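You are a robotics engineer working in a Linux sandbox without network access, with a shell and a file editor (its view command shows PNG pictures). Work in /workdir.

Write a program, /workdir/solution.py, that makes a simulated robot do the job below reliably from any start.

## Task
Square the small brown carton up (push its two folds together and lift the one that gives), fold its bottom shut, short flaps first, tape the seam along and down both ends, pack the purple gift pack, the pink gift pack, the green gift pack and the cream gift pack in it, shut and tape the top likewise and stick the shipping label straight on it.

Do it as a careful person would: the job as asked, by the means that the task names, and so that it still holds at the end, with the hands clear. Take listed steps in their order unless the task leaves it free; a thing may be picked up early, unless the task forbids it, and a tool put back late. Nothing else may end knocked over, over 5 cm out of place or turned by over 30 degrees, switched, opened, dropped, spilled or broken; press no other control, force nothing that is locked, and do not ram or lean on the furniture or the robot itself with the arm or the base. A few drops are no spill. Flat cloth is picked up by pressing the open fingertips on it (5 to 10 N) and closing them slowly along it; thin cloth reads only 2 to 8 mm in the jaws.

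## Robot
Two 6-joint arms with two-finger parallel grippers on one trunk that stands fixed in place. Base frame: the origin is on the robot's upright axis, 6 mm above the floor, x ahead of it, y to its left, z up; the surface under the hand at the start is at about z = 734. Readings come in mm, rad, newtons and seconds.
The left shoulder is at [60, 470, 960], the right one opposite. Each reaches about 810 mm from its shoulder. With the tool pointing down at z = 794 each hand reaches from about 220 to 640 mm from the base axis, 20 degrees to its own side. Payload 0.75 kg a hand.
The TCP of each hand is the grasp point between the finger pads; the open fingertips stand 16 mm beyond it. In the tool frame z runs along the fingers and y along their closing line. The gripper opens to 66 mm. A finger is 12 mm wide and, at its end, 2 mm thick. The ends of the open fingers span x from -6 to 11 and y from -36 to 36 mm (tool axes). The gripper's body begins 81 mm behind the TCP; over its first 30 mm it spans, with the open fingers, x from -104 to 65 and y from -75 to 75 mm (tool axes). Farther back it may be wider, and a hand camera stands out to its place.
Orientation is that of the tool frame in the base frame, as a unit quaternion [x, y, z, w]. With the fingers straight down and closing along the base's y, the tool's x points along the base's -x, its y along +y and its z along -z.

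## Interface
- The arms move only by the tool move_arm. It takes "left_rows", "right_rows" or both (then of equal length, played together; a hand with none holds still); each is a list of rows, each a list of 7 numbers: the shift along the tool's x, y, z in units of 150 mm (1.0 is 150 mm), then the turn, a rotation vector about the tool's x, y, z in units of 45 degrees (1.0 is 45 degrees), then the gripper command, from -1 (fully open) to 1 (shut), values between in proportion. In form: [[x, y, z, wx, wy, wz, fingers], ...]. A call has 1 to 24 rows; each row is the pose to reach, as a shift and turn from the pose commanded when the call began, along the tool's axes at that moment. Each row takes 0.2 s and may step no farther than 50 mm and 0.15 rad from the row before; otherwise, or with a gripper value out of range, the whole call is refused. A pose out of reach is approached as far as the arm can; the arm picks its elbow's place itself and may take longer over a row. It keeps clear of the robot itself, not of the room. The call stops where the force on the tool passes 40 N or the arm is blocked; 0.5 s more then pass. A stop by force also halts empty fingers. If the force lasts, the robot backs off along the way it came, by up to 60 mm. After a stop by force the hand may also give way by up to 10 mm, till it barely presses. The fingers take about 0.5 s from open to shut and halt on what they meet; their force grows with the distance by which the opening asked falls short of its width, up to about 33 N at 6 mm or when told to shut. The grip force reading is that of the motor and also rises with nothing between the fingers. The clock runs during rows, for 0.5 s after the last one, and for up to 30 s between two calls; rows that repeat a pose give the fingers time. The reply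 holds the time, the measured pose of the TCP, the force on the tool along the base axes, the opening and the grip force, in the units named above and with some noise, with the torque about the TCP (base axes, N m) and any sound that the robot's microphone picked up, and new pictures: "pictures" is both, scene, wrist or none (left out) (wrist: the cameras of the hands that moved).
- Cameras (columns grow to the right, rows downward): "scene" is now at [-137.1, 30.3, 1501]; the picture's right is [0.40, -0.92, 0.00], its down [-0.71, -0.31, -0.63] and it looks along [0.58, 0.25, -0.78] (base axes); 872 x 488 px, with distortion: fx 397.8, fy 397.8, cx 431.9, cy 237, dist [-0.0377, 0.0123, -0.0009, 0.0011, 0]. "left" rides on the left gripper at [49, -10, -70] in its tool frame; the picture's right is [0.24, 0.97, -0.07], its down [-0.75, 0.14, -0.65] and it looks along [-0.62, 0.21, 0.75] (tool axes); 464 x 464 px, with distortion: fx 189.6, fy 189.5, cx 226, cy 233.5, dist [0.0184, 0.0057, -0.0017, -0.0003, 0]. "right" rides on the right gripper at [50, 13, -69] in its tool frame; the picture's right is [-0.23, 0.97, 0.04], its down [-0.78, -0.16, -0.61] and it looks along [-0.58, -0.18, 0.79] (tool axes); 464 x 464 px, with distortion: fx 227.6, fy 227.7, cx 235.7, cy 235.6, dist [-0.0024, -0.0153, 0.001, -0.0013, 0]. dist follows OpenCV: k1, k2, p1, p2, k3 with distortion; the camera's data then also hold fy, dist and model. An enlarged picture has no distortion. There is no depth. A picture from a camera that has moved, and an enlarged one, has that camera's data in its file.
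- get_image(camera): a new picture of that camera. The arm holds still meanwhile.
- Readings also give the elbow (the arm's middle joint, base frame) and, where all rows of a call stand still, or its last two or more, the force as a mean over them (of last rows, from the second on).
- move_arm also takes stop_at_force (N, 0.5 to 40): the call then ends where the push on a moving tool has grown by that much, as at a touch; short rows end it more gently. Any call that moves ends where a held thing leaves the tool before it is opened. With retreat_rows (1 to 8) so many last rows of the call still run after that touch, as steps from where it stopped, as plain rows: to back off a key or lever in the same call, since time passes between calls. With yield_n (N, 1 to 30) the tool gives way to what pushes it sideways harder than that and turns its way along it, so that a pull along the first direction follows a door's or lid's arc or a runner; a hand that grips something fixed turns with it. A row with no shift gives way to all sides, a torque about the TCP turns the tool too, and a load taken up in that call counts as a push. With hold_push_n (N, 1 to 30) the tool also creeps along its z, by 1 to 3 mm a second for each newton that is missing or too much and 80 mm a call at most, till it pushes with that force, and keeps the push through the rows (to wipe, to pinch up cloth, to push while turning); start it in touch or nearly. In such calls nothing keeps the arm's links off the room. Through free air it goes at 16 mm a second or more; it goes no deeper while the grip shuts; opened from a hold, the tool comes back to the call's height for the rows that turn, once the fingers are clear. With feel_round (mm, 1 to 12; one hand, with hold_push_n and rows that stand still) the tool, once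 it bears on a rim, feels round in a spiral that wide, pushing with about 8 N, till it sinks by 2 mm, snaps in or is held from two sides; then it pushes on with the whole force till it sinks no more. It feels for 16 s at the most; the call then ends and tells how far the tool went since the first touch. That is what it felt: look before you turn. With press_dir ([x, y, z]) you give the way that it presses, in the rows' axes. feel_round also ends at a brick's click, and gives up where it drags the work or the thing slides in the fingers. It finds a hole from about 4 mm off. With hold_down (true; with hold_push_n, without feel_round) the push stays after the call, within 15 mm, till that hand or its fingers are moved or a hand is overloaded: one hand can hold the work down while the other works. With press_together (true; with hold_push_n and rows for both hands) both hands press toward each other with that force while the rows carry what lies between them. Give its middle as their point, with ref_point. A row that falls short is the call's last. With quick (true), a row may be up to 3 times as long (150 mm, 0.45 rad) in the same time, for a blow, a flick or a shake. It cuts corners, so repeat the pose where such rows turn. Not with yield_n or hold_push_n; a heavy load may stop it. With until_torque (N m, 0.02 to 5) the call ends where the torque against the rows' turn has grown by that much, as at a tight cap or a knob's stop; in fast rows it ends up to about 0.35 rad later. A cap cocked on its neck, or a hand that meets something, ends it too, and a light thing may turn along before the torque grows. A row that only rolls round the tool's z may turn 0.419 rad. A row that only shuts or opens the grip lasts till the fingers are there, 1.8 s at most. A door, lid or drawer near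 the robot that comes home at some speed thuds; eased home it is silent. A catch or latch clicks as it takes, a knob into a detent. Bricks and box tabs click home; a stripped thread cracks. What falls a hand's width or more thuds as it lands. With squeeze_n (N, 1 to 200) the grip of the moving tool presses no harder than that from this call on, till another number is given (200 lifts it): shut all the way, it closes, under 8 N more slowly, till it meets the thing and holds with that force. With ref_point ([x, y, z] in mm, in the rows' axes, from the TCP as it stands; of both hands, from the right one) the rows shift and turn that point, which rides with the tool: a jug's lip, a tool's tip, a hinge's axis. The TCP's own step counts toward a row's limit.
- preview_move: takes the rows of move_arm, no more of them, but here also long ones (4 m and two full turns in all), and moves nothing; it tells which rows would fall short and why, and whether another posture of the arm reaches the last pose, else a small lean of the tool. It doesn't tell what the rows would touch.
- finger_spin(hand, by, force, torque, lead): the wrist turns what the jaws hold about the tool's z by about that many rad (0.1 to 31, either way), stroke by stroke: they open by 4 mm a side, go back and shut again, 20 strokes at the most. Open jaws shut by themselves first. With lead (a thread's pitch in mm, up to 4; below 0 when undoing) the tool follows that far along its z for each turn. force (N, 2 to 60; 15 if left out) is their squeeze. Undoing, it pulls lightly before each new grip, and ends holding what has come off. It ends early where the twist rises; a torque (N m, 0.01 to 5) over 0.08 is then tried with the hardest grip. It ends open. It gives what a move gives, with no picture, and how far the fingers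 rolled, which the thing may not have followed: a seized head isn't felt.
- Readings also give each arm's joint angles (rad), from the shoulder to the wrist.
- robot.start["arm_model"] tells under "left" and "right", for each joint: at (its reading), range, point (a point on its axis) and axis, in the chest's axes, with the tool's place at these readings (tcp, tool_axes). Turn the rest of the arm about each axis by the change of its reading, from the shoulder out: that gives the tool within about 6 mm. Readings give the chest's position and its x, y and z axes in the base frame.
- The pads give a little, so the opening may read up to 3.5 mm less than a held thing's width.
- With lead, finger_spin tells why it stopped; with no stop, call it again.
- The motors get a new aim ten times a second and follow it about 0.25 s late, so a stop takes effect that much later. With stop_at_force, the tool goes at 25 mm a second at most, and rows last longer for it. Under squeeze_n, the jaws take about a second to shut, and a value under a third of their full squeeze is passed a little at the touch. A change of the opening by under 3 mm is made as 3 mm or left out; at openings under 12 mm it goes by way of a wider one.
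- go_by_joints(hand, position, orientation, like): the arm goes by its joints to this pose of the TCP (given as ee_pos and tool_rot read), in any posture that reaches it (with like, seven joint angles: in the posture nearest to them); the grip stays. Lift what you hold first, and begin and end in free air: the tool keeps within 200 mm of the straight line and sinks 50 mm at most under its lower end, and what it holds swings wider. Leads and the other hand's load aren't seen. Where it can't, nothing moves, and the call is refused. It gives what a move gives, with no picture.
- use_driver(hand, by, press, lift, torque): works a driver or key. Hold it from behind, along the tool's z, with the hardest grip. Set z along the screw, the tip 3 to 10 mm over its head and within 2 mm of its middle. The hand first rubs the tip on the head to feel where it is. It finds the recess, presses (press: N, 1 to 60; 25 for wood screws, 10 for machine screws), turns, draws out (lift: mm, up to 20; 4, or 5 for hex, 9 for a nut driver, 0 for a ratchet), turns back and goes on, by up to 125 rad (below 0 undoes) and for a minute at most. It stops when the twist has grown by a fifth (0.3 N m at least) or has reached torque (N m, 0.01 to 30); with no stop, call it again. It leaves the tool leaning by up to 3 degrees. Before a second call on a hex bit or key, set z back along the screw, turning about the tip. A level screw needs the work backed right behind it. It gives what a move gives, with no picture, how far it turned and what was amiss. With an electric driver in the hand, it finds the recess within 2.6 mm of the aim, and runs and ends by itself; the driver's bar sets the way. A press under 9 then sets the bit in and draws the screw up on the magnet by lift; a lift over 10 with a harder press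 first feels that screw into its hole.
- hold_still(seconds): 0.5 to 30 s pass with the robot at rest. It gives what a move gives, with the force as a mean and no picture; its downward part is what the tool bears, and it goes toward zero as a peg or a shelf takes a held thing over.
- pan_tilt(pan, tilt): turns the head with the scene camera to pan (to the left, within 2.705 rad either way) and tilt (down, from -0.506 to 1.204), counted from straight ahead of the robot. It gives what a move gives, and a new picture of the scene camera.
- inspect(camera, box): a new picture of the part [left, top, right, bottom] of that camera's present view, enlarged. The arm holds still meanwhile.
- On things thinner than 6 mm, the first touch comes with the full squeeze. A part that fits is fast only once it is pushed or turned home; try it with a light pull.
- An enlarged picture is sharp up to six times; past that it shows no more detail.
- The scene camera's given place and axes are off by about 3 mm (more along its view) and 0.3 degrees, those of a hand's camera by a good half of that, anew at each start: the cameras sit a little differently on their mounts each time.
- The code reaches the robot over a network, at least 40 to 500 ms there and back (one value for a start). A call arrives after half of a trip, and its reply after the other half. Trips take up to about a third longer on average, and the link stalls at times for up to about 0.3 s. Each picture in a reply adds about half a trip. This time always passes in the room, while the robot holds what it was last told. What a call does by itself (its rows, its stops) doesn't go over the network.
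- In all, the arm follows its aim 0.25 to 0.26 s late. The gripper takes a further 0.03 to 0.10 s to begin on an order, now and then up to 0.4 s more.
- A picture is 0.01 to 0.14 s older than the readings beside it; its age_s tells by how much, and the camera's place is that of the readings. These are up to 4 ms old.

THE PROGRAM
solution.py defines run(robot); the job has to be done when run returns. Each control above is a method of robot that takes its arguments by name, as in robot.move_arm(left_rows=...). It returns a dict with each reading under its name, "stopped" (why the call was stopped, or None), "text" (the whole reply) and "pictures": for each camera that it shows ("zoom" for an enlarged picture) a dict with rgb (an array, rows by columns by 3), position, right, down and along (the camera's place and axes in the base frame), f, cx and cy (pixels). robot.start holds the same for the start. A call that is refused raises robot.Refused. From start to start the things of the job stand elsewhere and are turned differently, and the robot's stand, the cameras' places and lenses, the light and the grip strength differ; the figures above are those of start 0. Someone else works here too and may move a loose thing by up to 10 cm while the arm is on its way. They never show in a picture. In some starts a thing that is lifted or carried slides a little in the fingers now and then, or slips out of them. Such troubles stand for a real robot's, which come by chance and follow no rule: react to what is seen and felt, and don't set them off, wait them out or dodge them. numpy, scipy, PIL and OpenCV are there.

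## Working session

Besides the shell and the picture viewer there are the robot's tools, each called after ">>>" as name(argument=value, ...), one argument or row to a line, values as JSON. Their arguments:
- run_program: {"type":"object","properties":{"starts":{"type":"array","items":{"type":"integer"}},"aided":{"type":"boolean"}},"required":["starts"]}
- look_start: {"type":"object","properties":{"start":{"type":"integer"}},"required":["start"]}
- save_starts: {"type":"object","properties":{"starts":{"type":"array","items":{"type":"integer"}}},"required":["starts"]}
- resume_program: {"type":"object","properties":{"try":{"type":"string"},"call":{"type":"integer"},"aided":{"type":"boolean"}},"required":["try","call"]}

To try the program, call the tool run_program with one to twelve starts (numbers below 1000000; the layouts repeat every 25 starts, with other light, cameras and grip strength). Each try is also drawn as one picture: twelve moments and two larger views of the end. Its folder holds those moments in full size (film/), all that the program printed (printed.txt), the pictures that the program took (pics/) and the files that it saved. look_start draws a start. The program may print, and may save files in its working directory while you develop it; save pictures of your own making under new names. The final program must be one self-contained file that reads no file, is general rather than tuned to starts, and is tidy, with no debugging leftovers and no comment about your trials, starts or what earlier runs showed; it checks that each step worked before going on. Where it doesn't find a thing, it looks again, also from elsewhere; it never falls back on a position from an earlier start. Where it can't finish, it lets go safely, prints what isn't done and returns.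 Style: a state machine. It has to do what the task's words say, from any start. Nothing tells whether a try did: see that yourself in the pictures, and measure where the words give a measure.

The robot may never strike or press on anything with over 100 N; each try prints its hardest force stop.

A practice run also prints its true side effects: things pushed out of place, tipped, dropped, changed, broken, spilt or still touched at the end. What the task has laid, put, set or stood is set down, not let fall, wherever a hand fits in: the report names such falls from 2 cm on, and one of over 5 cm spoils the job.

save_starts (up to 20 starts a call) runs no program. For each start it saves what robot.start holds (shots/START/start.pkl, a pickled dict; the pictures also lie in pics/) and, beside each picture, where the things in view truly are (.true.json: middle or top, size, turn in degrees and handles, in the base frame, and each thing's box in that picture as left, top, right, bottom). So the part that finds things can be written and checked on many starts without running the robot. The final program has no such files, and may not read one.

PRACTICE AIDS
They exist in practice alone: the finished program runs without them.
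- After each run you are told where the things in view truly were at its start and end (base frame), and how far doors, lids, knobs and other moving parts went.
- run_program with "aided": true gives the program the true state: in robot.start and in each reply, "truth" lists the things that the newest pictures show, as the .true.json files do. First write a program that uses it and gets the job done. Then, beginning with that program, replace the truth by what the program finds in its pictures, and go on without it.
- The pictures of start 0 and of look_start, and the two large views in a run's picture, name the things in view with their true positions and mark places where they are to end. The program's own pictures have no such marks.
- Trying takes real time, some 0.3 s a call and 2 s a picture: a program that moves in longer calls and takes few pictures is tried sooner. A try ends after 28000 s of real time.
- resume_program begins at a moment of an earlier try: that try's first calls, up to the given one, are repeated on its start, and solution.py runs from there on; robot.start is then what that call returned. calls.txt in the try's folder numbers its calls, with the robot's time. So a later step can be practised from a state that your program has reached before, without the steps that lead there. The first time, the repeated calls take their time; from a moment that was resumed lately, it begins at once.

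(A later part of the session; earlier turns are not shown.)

```bash
cd /workdir && wc -l src/*.py dev/d.py tools/dry2.py && cat src/a_geometry.py src/b_arms.py
```

```text
  168 src/a_geometry.py
  280 src/b_arms.py
  178 src/c_vision.py
  114 src/d_things.py
  210 src/e_finding.py
   95 src/f_bench.py
  650 src/g_job.py
   77 dev/d.py
   47 tools/dry2.py
 1819 total
import collections
import copy
import itertools
import math
import re
from dataclasses import dataclass, replace

import cv2
import numpy as np
from scipy import ndimage
from scipy.spatial.transform import Rotation

X, Y, Z = np.eye(3)
OPEN, SHUT = -1.0, 1.0
TIP = np.array([2.0, 0.0, 16.0])
CORNERS = np.array([(*corner, 1.0) for corner in itertools.product((-1, 1), repeat=3)])


# ---------------------------------------------------------------- geometry

def vec(*values):
    return np.array(values, float)


def unit(v):
    v = np.asarray(v, float)
    return v / np.linalg.norm(v, axis=-1, keepdims=True)


def cos(degrees):
    return math.cos(math.radians(degrees))


def sin(degrees):
    return math.sin(math.radians(degrees))


def heading(v):
    return math.degrees(math.atan2(v[1], v[0]))


def wrapped(angle, period=360.0):
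    return (angle + period / 2) % period - period / 2


def turn(axis, degrees):
    return from_rotvec(unit(axis) * math.radians(degrees))


def from_rotvec(v):
    return cv2.Rodrigues(np.asarray(v, float))[0]


def rotvec(matrix):
    return Rotation.from_matrix(matrix).as_rotvec()


def aim(z, x=None, y=None):
    """Axes with the given z, and with x or y as near as can be to the given one."""
    z = unit(z)
    if x is None:
        x = np.cross(y, z)
    x = unit(x - z * (z @ x))
    return np.column_stack([x, np.cross(z, x), z])


class Pose:
    """A frame: its origin p (mm) and its axes, the columns of R."""

    def __init__(self, p=(0, 0, 0), R=None):
        self.p = np.array(p, float)
        self.R = np.eye(3) if R is None else np.array(R, float)

    @staticmethod
    def placing(local, at, R):
        """The frame with axes R whose point `local` lies at `at`."""
        return Pose(at - R @ np.asarray(local, float), R)

    def __matmul__(self, other):
        if isinstance(other, Pose):
            return Pose(self.p + self.R @ other.p, self.R @ other.R)
        return np.asarray(other, float) @ self.R.T + self.p

    @property
    def yaw(self):
        return heading(self.R[:, 0])

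    def inverse(self):
        return Pose(-self.R.T @ self.p, self.R.T)

    def shifted(self, by):
        return Pose(self.p + by, self.R)

    def turned(self, axis, degrees, about=None):
        about = self.p if about is None else about
        R = turn(axis, degrees)
        return Pose(about + R @ (self.p - about), R @ self.R)

    def toward(self, other, part):
        return Pose(self.p + part * (other.p - self.p),
                    self.R @ from_rotvec(part * rotvec(self.R.T @ other.R)))

    def gap(self, other):
        """Distance (mm) and angle (rad) to another frame."""
        return np.linalg.norm(other.p - self.p), np.linalg.norm(rotvec(self.R.T @ other.R))


def level(x, y, z, yaw=0.0):
    return Pose((x, y, z), turn(Z, yaw))


def block(pose, size):
    """A cuboid, as the 3 x 4 matrix that maps the cube from -1 to 1 onto it."""
    return np.column_stack([pose.R * np.asarray(size) / 2, pose.p])


def box(xs, ys, zs):
    """The cuboid that spans these ranges."""
    spans = np.array([xs, ys, zs], float)
    return block(Pose(spans.mean(1)), np.abs(spans[:, 1] - spans[:, 0]))


def wire(points):
    """A line through the points, as cuboids with no thickness."""
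    points = np.asarray(points, float)
    return [np.column_stack([(b - a) / 2, 0 * a, 0 * a, (a + b) / 2]) for a, b in zip(points, points[1:])]


def loop(points):
    return wire([*points, points[0]])


def circle(centre, radius, count):
    return np.array([vec(*centre) + radius * turn(Z, 360 * k / count)[:, 0] for k in range(count)])


def moved(pose, blocks):
    blocks = pose.R @ np.reshape(blocks, (-1, 3, 4))
    blocks[..., 3] += pose.p
    return list(blocks)


def lattice(blocks, spacing=25.0):
    """Points all through some cuboids."""
    points = []
    for solid in blocks:
        cuts = [np.linspace(-1, 1, math.ceil(2 * half / spacing) + 1) for half in np.linalg.norm(solid[:, :3], axis=0)]
        points.append(np.array(list(itertools.product(*cuts, [1.0]))) @ solid.T)
    return np.concatenate(points)


def distances(points, blocks):
    """For each cuboid, the distance of the nearest point; below zero if one is inside."""
    blocks = np.asarray(blocks)
    halves = np.linalg.norm(blocks[:, None, :, :3], axis=2)
    beyond = np.abs((points - blocks[:, None, :, 3]) @ blocks[:, :, :3]) / halves - halves
    return (np.linalg.norm(np.maximum(beyond, 0), axis=2) + np.minimum(beyond.max(2), 0)).min(1)


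def between(ways, mm, rad):
    """Fill in lists of poses, in step with each other, so that no step is longer than given."""
    tracks = {key: [] for key in ways}
    for legs in zip(*(zip(way, way[1:]) for way in ways.values())):
        count = max(1, math.ceil((np.array([a.gap(b) for a, b in legs]) / (mm, rad)).max()))
        for track, (a, b) in zip(tracks.values(), legs):
            track += [a.toward(b, (k + 1) / count) for k in range(count)]
    return tracks

# ---------------------------------------------------------------- arms

class Trouble(Exception):
    """A step did not work."""


class Arm:
    """One arm: its kinematics, the zero errors and the lag of its joints, and its commanded pose."""

    UPPER, FORE, HAND, CROOK = 305.8, 300.0, 199.7, 0.1959
    LOW = vec(-3.05, -1.81, 0.22, -3.05, -1.83, -3.05)
    HIGH = vec(3.05, 1.22, 3.10, 3.05, 2.19, 3.05)
    LAG = vec(0.004, 0.001, 0.001, 0.004, 0.005, 0.004)
    SOFT = vec(0.0, 5.5, 3.0, 15.0, 10.0, 40.0) * 1e-6
    PARKED = vec(0, -0.45, 1.95, 0, 1.64, 0)
    BODY = [box((-35, 20), (-75, 75), (-105, -81)), box((20, 64), (-24, 24), (-105, -67)),
            box((-110, -35), (-22, 22), (-134, -92)), box((-30, 30), (-30, 30), (-228, -105))]
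    BODY_POINTS = lattice(BODY)
    FINGER_EDGE = np.array([(13.7, 43.7, -4), (10.1, 33.6, 16), (0.3, 33.1, 16), (-16.3, 37.7, -30)])

    def __init__(self, side, reply):
        self.side = side
        sign = -1.0 if side == "left" else 1.0
        self.signs = vec(sign, 1, 1, sign, 1, sign)
        self.shoulder = vec(60, -470 * sign, 960)
        self.zero = np.zeros(6)
        self.camera_offset = np.zeros(3)
        self.grip, self.load, self.held = OPEN, 0.0, []
        self.read(reply)
        self.command = self.reading

    def read(self, reply):
        quaternion = reply[self.side + "_tool_rot"]
        self.reading = Pose(reply[self.side + "_ee_pos"], Rotation.from_quat(quaternion).as_matrix())
        self.motors = self.solve(self.reading, np.delete(reply[self.side + "_joint angles"], 2))
        self.force = np.array(reply[self.side + "_force"])
        self.torque = np.array(reply[self.side + "_wrist_torque"])
        self.width = reply[self.side + "_width"]

    @property
    def joints(self):
        return self.motors + self.zero

    @property
    def pose(self):
        return self.forward(self.joints)

    def chain(self, joints):
        """The frames of the upper arm, the forearm, the wrist and the tool."""
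        q = joints * self.signs
        waist = from_rotvec(Z * q[0])
        upper = Pose(self.shoulder, waist @ from_rotvec(Y * (q[1] + self.CROOK)))
        fore = Pose(upper @ (0, 0, self.UPPER), waist @ from_rotvec(Y * (q[1] + q[2])) @ from_rotvec(Z * q[3]))
        wrist = fore @ Pose((0, 0, self.FORE), from_rotvec(Y * q[4]))
        return upper, fore, wrist, wrist @ Pose((0, 0, self.HAND), from_rotvec(Z * q[5]))

    def forward(self, joints):
        return self.chain(joints)[-1]

    def finger_blocks(self):
        steps = (((-12, 18), 11, 14), ((-34, -12), 19, 34), ((-77, -34), 30, 54))
        inner = self.width / 2 + 1
        return moved(self.pose, [box((-x, x), (k * inner, k * (inner + y)), zs) for zs, x, y in steps for k in (1, -1)])

    def blocks(self):
        """Cuboids that hold the whole arm."""
        upper, fore, _, tool = self.chain(self.joints)
        half = self.width / 2
        hand = [box((-10, 18), (-half - 14, half + 14), (-8, 22)), box((-30, 30), (-half - 36, half + 36), (-81, -8))]
        hand += [solid * np.r_[1 + 6 / np.linalg.norm(solid[:, :3], axis=0), 1] for solid in self.BODY]
        return [*moved(upper, box((-55, 55), (-50, 50), (-130, 345))),
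                *moved(fore, box((-42, 42), (-48, 48), (-40, 325))), *moved(tool, hand)]

    def points(self, width):
        """Points of the hand and of what it holds, in the tool's frame."""
        rims = ((0, 2, 16), (10, 2, 16), (-8, 12, -5), (14, 12, -5), (-17, 22, -30), (20, 22, -30), (0, 36, -60))
        fingers = [(x, side * (width / 2 + y), z) for x, y, z in rims for side in (1, -1)]
        return np.concatenate([self.BODY_POINTS, fingers, *([lattice(self.held)] if self.held else [])])

    def droop(self, joints):
        """How far the joints sag under the arm's weight and its load, and how far friction holds them back."""
        upper, fore, wrist, tool = self.chain(joints)
        axes = np.array([Z, upper.R[:, 1], upper.R[:, 1], fore.R[:, 2], fore.R[:, 1], tool.R[:, 2]])
        origins = np.array([upper.p, upper.p, fore.p, wrist.p, wrist.p, wrist.p])

        def levers(point):
            return np.cross(axes, point - origins)[:, 2] * self.signs * self.SOFT

        own = (4.5 * levers(wrist.p) + 3.6 * levers(tool.p)) * vec(1, 1, 0.8, 0.2, 0.2, 0)
        held = self.load * levers(tool @ (-60, 0, 20))
        return 0.85 * own + held, self.LAG + 0.9 * np.abs(own) + 0.25 * np.abs(held)

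    def postures(self, pose):
        """The joint angles for a pose, with the wrist bent either way."""
        w = pose.p - self.HAND * pose.R[:, 2] - self.shoulder
        a, b = self.UPPER, self.FORE
        bend = math.acos(np.clip((w @ w - a * a - b * b) / (2 * a * b), -1, 1))
        lean = math.atan2(math.hypot(w[0], w[1]), w[2]) - math.atan2(b * math.sin(bend), a + b * math.cos(bend))
        base = [math.atan2(w[1], w[0]), lean - self.CROOK, bend + self.CROOK]
        M = (from_rotvec(Z * base[0]) @ from_rotvec(Y * (lean + bend))).T @ pose.R
        wrist = vec(math.atan2(M[1, 2], M[0, 2]), math.acos(np.clip(M[2, 2], -1, 1)), math.atan2(M[2, 1], -M[2, 0]))
        flipped = wrapped(vec(wrist[0] + math.pi, -wrist[1], wrist[2] + math.pi), 2 * math.pi)
        return [np.r_[base, q] * self.signs for q in (wrist, flipped)]

    def solve(self, pose, near):
        """The joint angles for a pose, in the posture nearest to `near`."""
        both = [near + wrapped(q - near, 2 * math.pi) for q in self.postures(pose)]
        return min(both, key=lambda q: np.abs(q - near).sum())

    def leeway(self, way, joints):
        """How far (rad) the joints stay from their ends, and the wrist from straight, on a way that begins so."""
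        track = [joints]
        for pose in between({self: way}, 40.0, 0.15)[self]:
            track.append(self.solve(pose, track[-1]))
        track = np.array(track) - self.zero
        jerk = np.abs(np.diff(track, axis=0)).max(initial=0.0)
        return min((track - self.LOW).min(), (self.HIGH - track).min(), np.abs(track[:, 4]).min() - 0.15, 1.0 - jerk)

    def commands(self, poses):
        """Poses to command so that the lagging joints pass through the given ones."""
        q = self.joints
        lead = self.solve(self.command, self.motors) - self.motors
        out = []
        for pose in poses:
            step = self.solve(pose, q) - q
            q = q + step
            sag, lag = self.droop(q)
            full = sag + np.sign(step) * lag
            lead = sag + (lead - sag) * np.exp(-np.abs(step).max() / 0.08)
            span = np.where((full - lead) * step > 0, 0.004, 0.05)
            lead = lead + (full - lead) * (1 - np.exp(-np.abs(step) / span))
            out.append(self.forward(q - self.zero + lead))
        return out

    def rows(self, commands, grips):
        back = self.command.inverse()
        steps = [back @ pose for pose in commands]
        return [[*(s.p / 150).tolist(), *(rotvec(s.R) / (math.pi / 4)).tolist(), float(g)] for s, g in zip(steps, grips)]

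    def halted(self, on_line, commands):
        """Work out what is commanded after a stop."""
        self.command = self.reading
        if on_line and len(commands) > 1:
            along = commands[-1].p - commands[-2].p
            part = (self.reading.p - commands[-1].p) @ along / max(along @ along, 1e-6)
            self.command = commands[-1].shifted(part * along)


def opening(width):
    """The gripper command for this many millimetres."""
    return 1 - width / 33


class Rig:
    """The robot's controls, in terms of poses in the base frame. `obstacles()` gives cuboids to keep clear of."""

    def __init__(self, robot, obstacles):
        self.robot, self.obstacles = robot, obstacles
        self.arms = self.left, self.right = Arm("left", robot.start), Arm("right", robot.start)
        self.heard = ""

    def call(self, name, **arguments):
        try:
            reply = getattr(self.robot, name)(**arguments)
        except self.robot.Refused as refusal:
            raise Trouble(f"the robot refused: {refusal}") from refusal
        if "left_ee_pos" in reply:
            for arm in self.arms:
                arm.read(reply)
        self.heard += "".join(re.findall("heard:.*", reply["text"]))
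        return reply

    def move(self, ways, mm=35.0, rad=0.12, grip=None, **options):
        """Move arms through their lists of poses, in step. True if a stop that was asked for ended it."""
        ways = {arm: [arm.pose, *(way if isinstance(way, list) else [way])] for arm, way in ways.items()}
        for arm in ways:
            arm.grip = arm.grip if grip is None else grip
        return self.play({arm: arm.commands(track) for arm, track in between(ways, mm, rad).items()}, **options)

    def play(self, commands, ease=None, **options):
        """Send commanded poses as rows, split so that no row and no call is too long. `ease` is the grip at the end."""
        tracks = between({arm: [arm.command, *poses] for arm, poses in commands.items()}, 45.0, 0.14)
        while any(tracks.values()):
            grips = {arm: np.linspace(arm.grip, arm.grip if ease is None else ease, len(track) + 1)[1:25]
                     for arm, track in tracks.items()}
            rows = {arm.side + "_rows": arm.rows(track[:24], grips[arm]) for arm, track in tracks.items()}
            reply = self.call("move_arm", **rows, **options)
            why = reply["stopped"] or ""
            done = int(next(iter(re.findall(r"in row (\d+)", why)), 24))
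            for arm in self.arms:
                sent = [arm.command, *tracks.get(arm, [])[:done]]
                arm.command, arm.grip = sent[-1], grips.get(arm, [arm.grip])[:done][-1]
                if why:
                    arm.halted("row's line" in why, sent)
            if "row's line" in why:
                return True
            if why and not ("left the tool" in why and not any(arm.held for arm in tracks)):
                raise Trouble(why.split(";")[0])
            if any(float(mm) > 15 or float(rad) > 0.15 for mm, rad in re.findall(r"short by (\S+) mm and (\S+) rad", reply["text"])):
                raise Trouble("a pose was out of reach")
            tracks = {arm: track[done - bool(why):] for arm, track in tracks.items()}
        return False

    def settle(self, goals, within=1.5):
        """Correct what is left between the arms and their goals."""
        for _ in range(2):
            off = {arm: goal for arm, goal in goals.items() if arm.pose.gap(goal)[0] > within}
            if off:
                self.move(off)

    def fingers(self, arms, grip, **options):
        for arm in arms:
            arm.grip = grip
        self.play({arm: [arm.command] * 3 for arm in arms}, **options)

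    def touch(self, arm, by):
        """Go slowly until the tool meets something firm. True if it did."""
        return self.move({arm: arm.pose.shifted(by)}, mm=3.0, stop_at_force=10.0)

    def press(self, arm, newtons):
        """Lean down on what the hand touches."""
        for _ in range(5):
            missing = newtons - arm.force[2]
            if missing > 2:
                self.play({arm: [arm.command.shifted(-Z * min(8, missing / 2) * k / 3) for k in (1, 2, 3)]})

    def clearance(self, arm, poses, obstacles, width):
        """For each of the poses, how far the hand stays from each obstacle."""
        points = arm.points(width)
        return np.array([distances(pose @ points, obstacles) for pose in poses])

    def travel(self, arm, joints):
        """Go by the joints, on the shortest of a few routes that keeps clear of everything."""
        start = arm.joints
        obstacles = [*self.obstacles(), *(self.right if arm is self.left else self.left).blocks()]

        def poses(stops):
            legs = [np.linspace(a, b, math.ceil(np.abs(b - a).max() / 0.09) + 1)[1:] for a, b in zip(stops, stops[1:])]
            return [arm.forward(q) for leg in legs for q in leg]

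        def drawn_back(q, part):
            return np.r_[q[:3] + part * (arm.PARKED[:3] - q[:3]), q[3:]]

        wanted = np.minimum(self.clearance(arm, [arm.pose, arm.forward(joints)], obstacles, arm.width).min(0) - 2, 30)
        detours = [[]] + [[drawn_back(start, a), drawn_back(joints, b)]
                          for a, b in sorted(itertools.product((0, 0.3, 0.6, 1), repeat=2), key=sum)[1:]]
        routes = []
        for detour in detours:
            route = poses([start, *detour, joints]) or [arm.pose]
            routes.append(((self.clearance(arm, route, obstacles, arm.width) - wanted).min(), route))
            if routes[-1][0] >= 0:
                break
        self.play({arm: arm.commands(max(routes, key=lambda r: r[0])[1])})
        if np.abs(arm.joints - joints).max() > 0.5:
            self.swing(arm, joints)

    def swing(self, arm, joints):
        """Let the robot take the arm into this posture."""
        pose = arm.forward(joints - arm.zero)
        reply = self.call("go_by_joints", hand=arm.side, position=pose.p.tolist(),
                          orientation=Rotation.from_matrix(pose.R).as_quat().tolist(),
                          like=np.insert(joints - arm.zero, 2, 0.0).tolist())
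        arm.command = arm.reading if reply["stopped"] else pose

    def begin(self, arm, *ways):
        """Travel to the beginning of the way that suits the arm best, the earlier the better, and give that way."""
        options = [(way, q, arm.leeway(way, q), 0.003 * rank + 0.01 * np.abs(q - arm.joints).sum())
                   for rank, way in enumerate(ways) for q in arm.postures(way[0])]
        options = [option for option in options if option[2] > 0]
        if not options:
            raise Trouble(f"the {arm.side} hand does not reach there")
        way, joints, _, _ = max(options, key=lambda option: min(option[2], 0.25) - option[3])
        self.travel(arm, joints)
        return way

    def park(self, *arms):
        for arm in arms:
            if np.abs(arm.joints - arm.PARKED).max() > 0.1:
                self.travel(arm, arm.PARKED)
```

```bash
cd /workdir && cat src/c_vision.py src/d_things.py
```

```text
# ---------------------------------------------------------------- pictures

class View:
    """A picture and the camera that took it. `screens` are cuboids that may hide things from it."""

    OPPONENT = np.array([[0.33, 0.34, 0.33], [1.5, -1.5, 0.0], [0.5, 0.5, -1.0]], np.float32)

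    def __init__(self, picture, correction=Pose(), screens=()):
        axes = np.column_stack([picture["right"], picture["down"], picture["along"]])
        self.frame = correction @ Pose(picture["position"], axes)
        self.focal = vec(picture["f"], picture.get("fy", picture["f"]))
        self.centre = vec(picture["cx"], picture["cy"])
        self.dist = np.array(picture.get("dist", np.zeros(5)), float)
        self.tones = np.log(picture["rgb"].astype(np.float32) + 12) @ self.OPPONENT.T
        self.size = vec(*self.tones.shape[1::-1])
        self.screens = moved(self.frame.inverse(), screens)

    def pixels(self, points):
        seen = (points - self.frame.p) @ self.frame.R
        x, y = (np.clip(seen[..., k] / np.maximum(seen[..., 2], 1.0), -1.6, 1.6) for k in (0, 1))
        k1, k2, p1, p2, k3 = self.dist
        r = x * x + y * y
        gain = 1 + r * (k1 + r * (k2 + r * k3))
        bent = [x * gain + 2 * p1 * x * y + p2 * (r + 2 * x * x), y * gain + 2 * p2 * x * y + p1 * (r + 2 * y * y)]
        return np.stack(bent, -1) * self.focal + self.centre

    def holds(self, pixels):
        return np.all((pixels > 4) & (pixels < self.size - 5), axis=-1)

    def scale(self, points):
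        """Pixels to a millimetre at these points."""
        return self.focal[0] / np.maximum((points - self.frame.p) @ self.frame.R[:, 2], 1.0)

    def at(self, pixels, image=None):
        image = self.tones if image is None else image
        flat = pixels.reshape(-1, 2).astype(np.float32)
        padded = np.resize(flat, (len(flat) // 1024 + 1, 1024, 2))
        values = cv2.remap(image, padded, None, cv2.INTER_LINEAR, borderMode=cv2.BORDER_REPLICATE)
        return values.reshape(-1, *image.shape[2:])[:len(flat)].reshape(pixels.shape[:-1] + image.shape[2:])

    def tone(self, points, blocks=()):
        """The median brightness, redness and yellowness of those points that are seen, or None."""
        seen = self.sees(points, blocks)
        return np.median(self.at(self.pixels(points[seen])), axis=0) if seen.mean() > 0.2 else None

    def sees(self, points, blocks=()):
        """Which points lie in the picture with nothing in front of them."""
        free = self.holds(self.pixels(points))
        for solid in [*blocks, *moved(self.frame, self.screens)]:
            halves = np.linalg.norm(solid[:, :3], axis=0)
            if halves.min() > 0:
                back, bound = solid[:, :3] / halves ** 2, 1 - 0.4 / halves
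                start, ray = (points - solid[:, 3]) @ back, (self.frame.p - points) @ back + 1e-9
                ends = np.stack([(-bound - start) / ray, (bound - start) / ray])
                free &= np.maximum(ends.min(0).max(-1), 0) > np.minimum(ends.max(0).min(-1), 1)
        return free

    def hidden(self):
        """An image that is 1 where a screen stands."""
        image = np.zeros(self.tones.shape[:2], np.float32)
        for solid in moved(self.frame, self.screens):
            corners = CORNERS @ solid.T
            if ((corners - self.frame.p) @ self.frame.R[:, 2]).min() > 0:
                cv2.fillConvexPoly(image, cv2.convexHull(self.pixels(corners).astype(np.int32)), 1.0)
        return image

    def strips(self, segments, count):
        """Pixels along each segment, and the step of one millimetre across it."""
        ends = self.pixels(segments)
        run = ends[..., 1, :] - ends[..., 0, :] + 1e-6
        parts = (np.arange(count)[:, None] + 0.5) / count
        across = unit(run)[..., ::-1] * (1, -1) * self.scale(segments.mean(-2))[..., None]
        return ends[..., :1, :] + parts * run[..., None, :], across

    def contrast(self, segments, blurred, width):
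        """From 0 to 1: how plainly the picture has an edge along each segment."""
        along, across = self.strips(segments, 3)
        side = width * across[..., None, :]
        step = np.linalg.norm((self.at(along + side, blurred) - self.at(along - side, blurred)).mean(-2), axis=-1)
        return step / (step + 0.12) * self.holds(along[..., 1, :])

    def edges(self, segments, reach):
        """For each segment the edge within `reach` mm: its pixel, the way across it and its strength."""
        along, across = self.strips(segments, 16)
        offsets = np.linspace(-1, 1, 41) * (reach + 2 / np.linalg.norm(across, axis=-1, keepdims=True))
        profile = self.at(along[:, None] + offsets[:, :, None, None] * across[:, None, None]).mean(2)
        slope = np.linalg.norm(ndimage.gaussian_filter1d(profile, 2.0, axis=1, order=1, mode="nearest"), axis=-1)
        best = (slope * np.exp(-np.linspace(-1, 1, 41) ** 2)).argmax(1)
        rows = np.arange(len(best))
        for _ in range(4):
            near = np.clip(best[:, None] + (-1, 0, 1), 0, 40)
            best = near[rows, slope[rows[:, None], near].argmax(1)]
        step = 7 * slope[rows, best]
        return along.mean(1) + offsets[rows, best, None] * across, across, step ** 2 / (step ** 2 + 0.05 ** 2)


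class Outline:
    """The pieces of some cuboids' edges that a view shows."""

    def __init__(self, view, blocks, piece=24.0):
        owners, ends = [], []
        for index, solid in enumerate(blocks):
            halves = np.linalg.norm(solid[:, :3], axis=0)
            corners = ((-1, -1), (-1, 1), (1, -1), (1, 1)) if halves.min() > 0 else ((0, 0),)
            for axis in np.flatnonzero(halves > 3):
                cuts = np.linspace(-1, 1, max(1, round(2 * halves[axis] / piece)) + 1)
                pieces = [[(a, *corner), (b, *corner)] for a, b in zip(cuts, cuts[1:]) for corner in corners]
                ends.append(np.roll(pieces, axis, -1))
                owners += [index] * len(pieces)
        self.owners, self.ends = np.array(owners), np.insert(np.concatenate(ends), 3, 1.0, axis=-1)
        segments = self.of(blocks)
        seen = view.sees(segments.mean(1), blocks)
        sight = unit(segments.mean(1) - view.frame.p)
        seen &= np.abs((unit(segments[:, 1] - segments[:, 0]) * sight).sum(1)) < 0.95
        self.owners, self.ends = self.owners[seen], self.ends[seen]

    def of(self, blocks):
        return np.einsum("kij,kej->kei", np.asarray(blocks)[self.owners], self.ends)


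def grid(reach_x, reach_y, step):
    xs, ys = (np.arange(-round(r / step), round(r / step) + 1) * step for r in (reach_x, reach_y))
    return np.stack(np.broadcast_arrays(xs[:, None], ys, 0.0), -1).reshape(-1, 3)


def search(view, shape, places, yaws, step, paint=()):
    """Where among the places, and how turned, a shape best matches a picture: the score and the frame.

    The score is that of its edges, times that of `paint`: pairs of the shape's points and an image of
    how well each pixel would suit them."""
    middle = places.mean(0)
    blurred = cv2.GaussianBlur(view.tones, (0, 0), max(0.6, 0.35 * step * view.scale(middle)))
    hidden = view.hidden()
    bare = copy.copy(view)
    bare.screens = []
    best = []
    for yaw in yaws:
        frame, shifts, scores = level(*middle, yaw), places - middle, np.ones(len(places))
        for points, image in paint:
            scores *= view.at(view.pixels(frame @ points + shifts[:, None]), image).mean(1)
        shifts, scores = (values[scores >= 0.4 * scores.max()] for values in (shifts, scores))
        segments = Outline(bare, moved(frame, shape), 40.0).of(moved(frame, shape)) + shifts[:, None, None]
        seen = 1 - view.at(view.pixels(segments.mean(-2)), hidden)
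        scores *= (view.contrast(segments, blurred, 0.7 * step) * seen + 0.3 * (1 - seen)).sum(1) / (seen.shape[1] + 4)
        best.append((scores.max(), frame.shifted(shifts[scores.argmax()])))
    return max(best, key=lambda found: found[0])


def fit(views, build, guess, spread, reaches=(7.0, 4.0, 2.0, 1.2)):
    """Adjust the numbers that `build` turns into cuboids till their edges lie on those of the pictures.

    Gives the numbers and the share of the edges that were found."""
    numbers = guess = np.array(guess, float)
    spread = np.array(spread, float)
    for reach in reaches:
        blocks = build(numbers)
        outlines = [(view, Outline(view, blocks)) for view in views]
        found = [(view, line, *view.edges(line.of(blocks), reach)) for view, line in outlines if len(line.owners)]
        if not found:
            return numbers, 0.0
        weights = np.concatenate([f[4] for f in found])

        def misses(trial):
            built = np.asarray(build(trial))
            return np.concatenate([((view.pixels(line.of(built)).mean(1) - spot) * across).sum(1) / (across ** 2).sum(1)
                                   for view, line, spot, across, _ in found])

        miss = misses(numbers)
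        slopes = np.column_stack([(misses(numbers + nudge) - miss) / 0.01 for nudge in np.diag(0.01 * spread)])
        change = np.zeros(len(numbers))
        for _ in range(12):
            trust = weights / ((0.35 * reach) ** 2 + (miss + slopes @ change) ** 2)
            change = np.linalg.solve(slopes.T * trust @ slopes + np.eye(len(change)),
                                     (guess - numbers) / spread - slopes.T @ (trust * miss))
        numbers = numbers + change * spread
    return numbers, (weights * (np.abs(misses(numbers)) < reach)).sum() / (len(weights) + 3)


# ---------------------------------------------------------------- the things' shapes

@dataclass(frozen=True, eq=False)
class Carton:
    """The carton. Its frame lies amid the walls, y along the long ones, z toward the upper flaps.

    `corner` is the angle between the walls; `upper` tells how far each flap of SIDES is folded in."""

    frame: Pose
    corner: float = 90.0
    upper: tuple = (0.0, 0.0, 0.0, 0.0)
    lower: float = 0.0

    LONG, SHORT, CARD, FLAP, SLOT, LID = 240.0, 170.0, 3.5, 86.0, 6.0, 52.3
    SIDES = {"left": 47.0, "right": 47.0, "front": 50.5, "back": 50.5}

    @staticmethod
    def lying(base, corner):
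        """The carton as it lies on its front wall; `base` is on the table under that wall's middle."""
        middle = vec(sin(corner), -cos(corner), 0) * Carton.SHORT / 2 + X * Carton.CARD
        return Carton(base @ Pose(R=aim(-X, y=Y)) @ Pose(middle), corner)

    @property
    def seam(self):
        """The frame amid the shut lid, x along the seam."""
        return self.frame @ level(0, 0, self.LID, -90)

    def folded(self, folds):
        return replace(self, upper=tuple(folds.get(index, fold) for index, fold in enumerate(self.upper)))

    def hinge(self, side):
        """The frame of an upper flap's crease: x along it, y inward, z up."""
        across = vec(sin(self.corner), -cos(self.corner), 0)
        sign = 1 if side in ("right", "front") else -1
        if side in ("left", "right"):
            middle, inward = -sign * Y * self.LONG / 2, sign * vec(-across[1], across[0], 0)
        else:
            middle, inward = -sign * across * self.SHORT / 2, sign * X
        axes = np.column_stack([(inward[1], -inward[0], 0), inward, Z])
        return self.frame @ Pose(middle - inward * self.CARD / 2 + Z * self.SIDES[side], axes)

    def blocks(self):
        """Four upper flaps, four walls and four lower flaps, each in the order of SIDES."""
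        uppers, walls, lowers = [], [], []
        for (side, height), fold in zip(self.SIDES.items(), self.upper):
            crease = self.hinge(side)
            width = self.SHORT if side in ("left", "right") else self.LONG
            size, out = (width - self.SLOT, self.CARD, self.FLAP), Pose(Z * self.FLAP / 2)
            uppers.append(block(crease @ Pose(R=turn(X, -fold)) @ out, size))
            walls.append(block(crease @ Pose(-Z * height), (width, self.CARD, 2 * height)))
            lowers.append(block(crease @ Pose(-2 * Z * height, turn(X, 180 + self.lower)) @ out, size))
        return uppers + walls + lowers

    def on_flap(self, side, fold, out, along, tip, axes):
        """The hand with its point `tip` on a flap's outside, `out` mm from the crease; `axes` are in the crease's frame."""
        spot = (along, self.CARD / 2 + out * sin(fold) - self.CARD * cos(fold), out * cos(fold) + self.CARD * sin(fold))
        return self.hinge(side) @ Pose.placing(tip, spot, axes)

    def pinch(self, side, along, out, facing, lean=0.0, fold=0.0):
        """The hand with a flap between its fingers."""
        axes = aim(X * sin(lean) - Z * cos(lean), x=X * facing)
        return self.hinge(side) @ Pose(R=turn(X, -fold)) @ Pose.placing((0, 0, 16), (along, 0, out), axes)

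    def pad(self, side, fold, out, along, facing, tilt, lean, width=4.0):
        """The hand with the pad of its outer finger on a flap."""
        axes = turn(X, -tilt) @ aim(X * sin(lean) - Z * cos(lean), x=X * facing)
        return self.on_flap(side, fold, out, along, (0, facing * width / 2, 16), axes)

    def fork(self, side, fold, out, along, facing, slope=None, swing=0.0):
        """The open hand with one finger on a flap; with no slope given, the other backs the wall under it."""
        if slope is None:
            slope = min(75.0, math.degrees(math.acos((out * sin(fold) - self.CARD * cos(fold) + 7.5) / 67)))
        axes = aim(vec(0, sin(slope), -cos(slope)), x=X * facing) @ turn(Y, swing)
        return self.on_flap(side, fold, out, along, (2, -34 * facing, 16), axes)

    def poke(self, fold, out, along, slope):
        """The shut hand, slanting in from behind, with its tip on the back flap."""
        return self.on_flap("back", fold, out, along, (-4, 0, 16), aim(vec(0, sin(slope), -cos(slope)), x=Z))


class Pack:
    """A gift pack. Its frame lies amid its top, x along it. The tones are counted from white."""

    SIZE = vec(138, 47.5, 35)
    TONES = {"purple": (-0.3, 0.23, -0.34), "pink": (-0.22, 0.48, -0.04),
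             "green": (-0.35, -0.48, 0.02), "cream": (-0.12, 0.07, 0.17)}

    @staticmethod
    def shape(size):
        return [block(Pose(-Z * size[2] / 2), size)]


class Gun:
    """The tape gun's shape. Its frame lies amid the roll: x away from the handle, z up as it lies."""

    HEIGHT = 29.0
    ROLLER = vec(105.5, -60.5, 0)
    SHAPE = [box((-189, -61), (-40, -18), (-15, 13)), *loop(circle((0, 0, 24), 54.0, 28)),
             *loop(circle((0, 0, 24), 37.7, 24)), *loop(circle(ROLLER + 25 * Z, 12.5, 8))]
    BULK = [box((-190, -60), (-41, -17), (-16, 16)), box((-54, 54), (-54, 54), (-29, 29)), box((54, 118), (-73, -10), (-29, 26))]
    GRIP = Pose.placing((2, 0, 16), (-75, -29, -12), aim(X * sin(2) - Z * cos(2), y=-Y))
    RED = np.array([*circle((0, 0, 24), 24, 8), *[(x, -29, 15) for x in range(-180, -75, 14)]])


class Label:
    """The label on its feeder. Its frame lies amid the label, x along it and into the feeder."""

    HEIGHT, LENGTH, WIDTH = 75.0, 114.0, 76.0
    EDGE = loop(CORNERS[[0, 2, 6, 4], :3] * (LENGTH / 2, WIDTH / 2, 0))
    FEEDER = box((-24, 82), (-58.5, 58.5), (-HEIGHT, -1))
    WHITE = np.array([(x, y, 0) for x in (-45, -15, 15, 45) for y in (-30, 0, 30)])
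    DARK = np.array([*[(x, y, 0) for x in (-5, 25, 55) for y in (-48, 48)], (70, -30, 0), (70, 0, 0), (70, 30, 0)])
```

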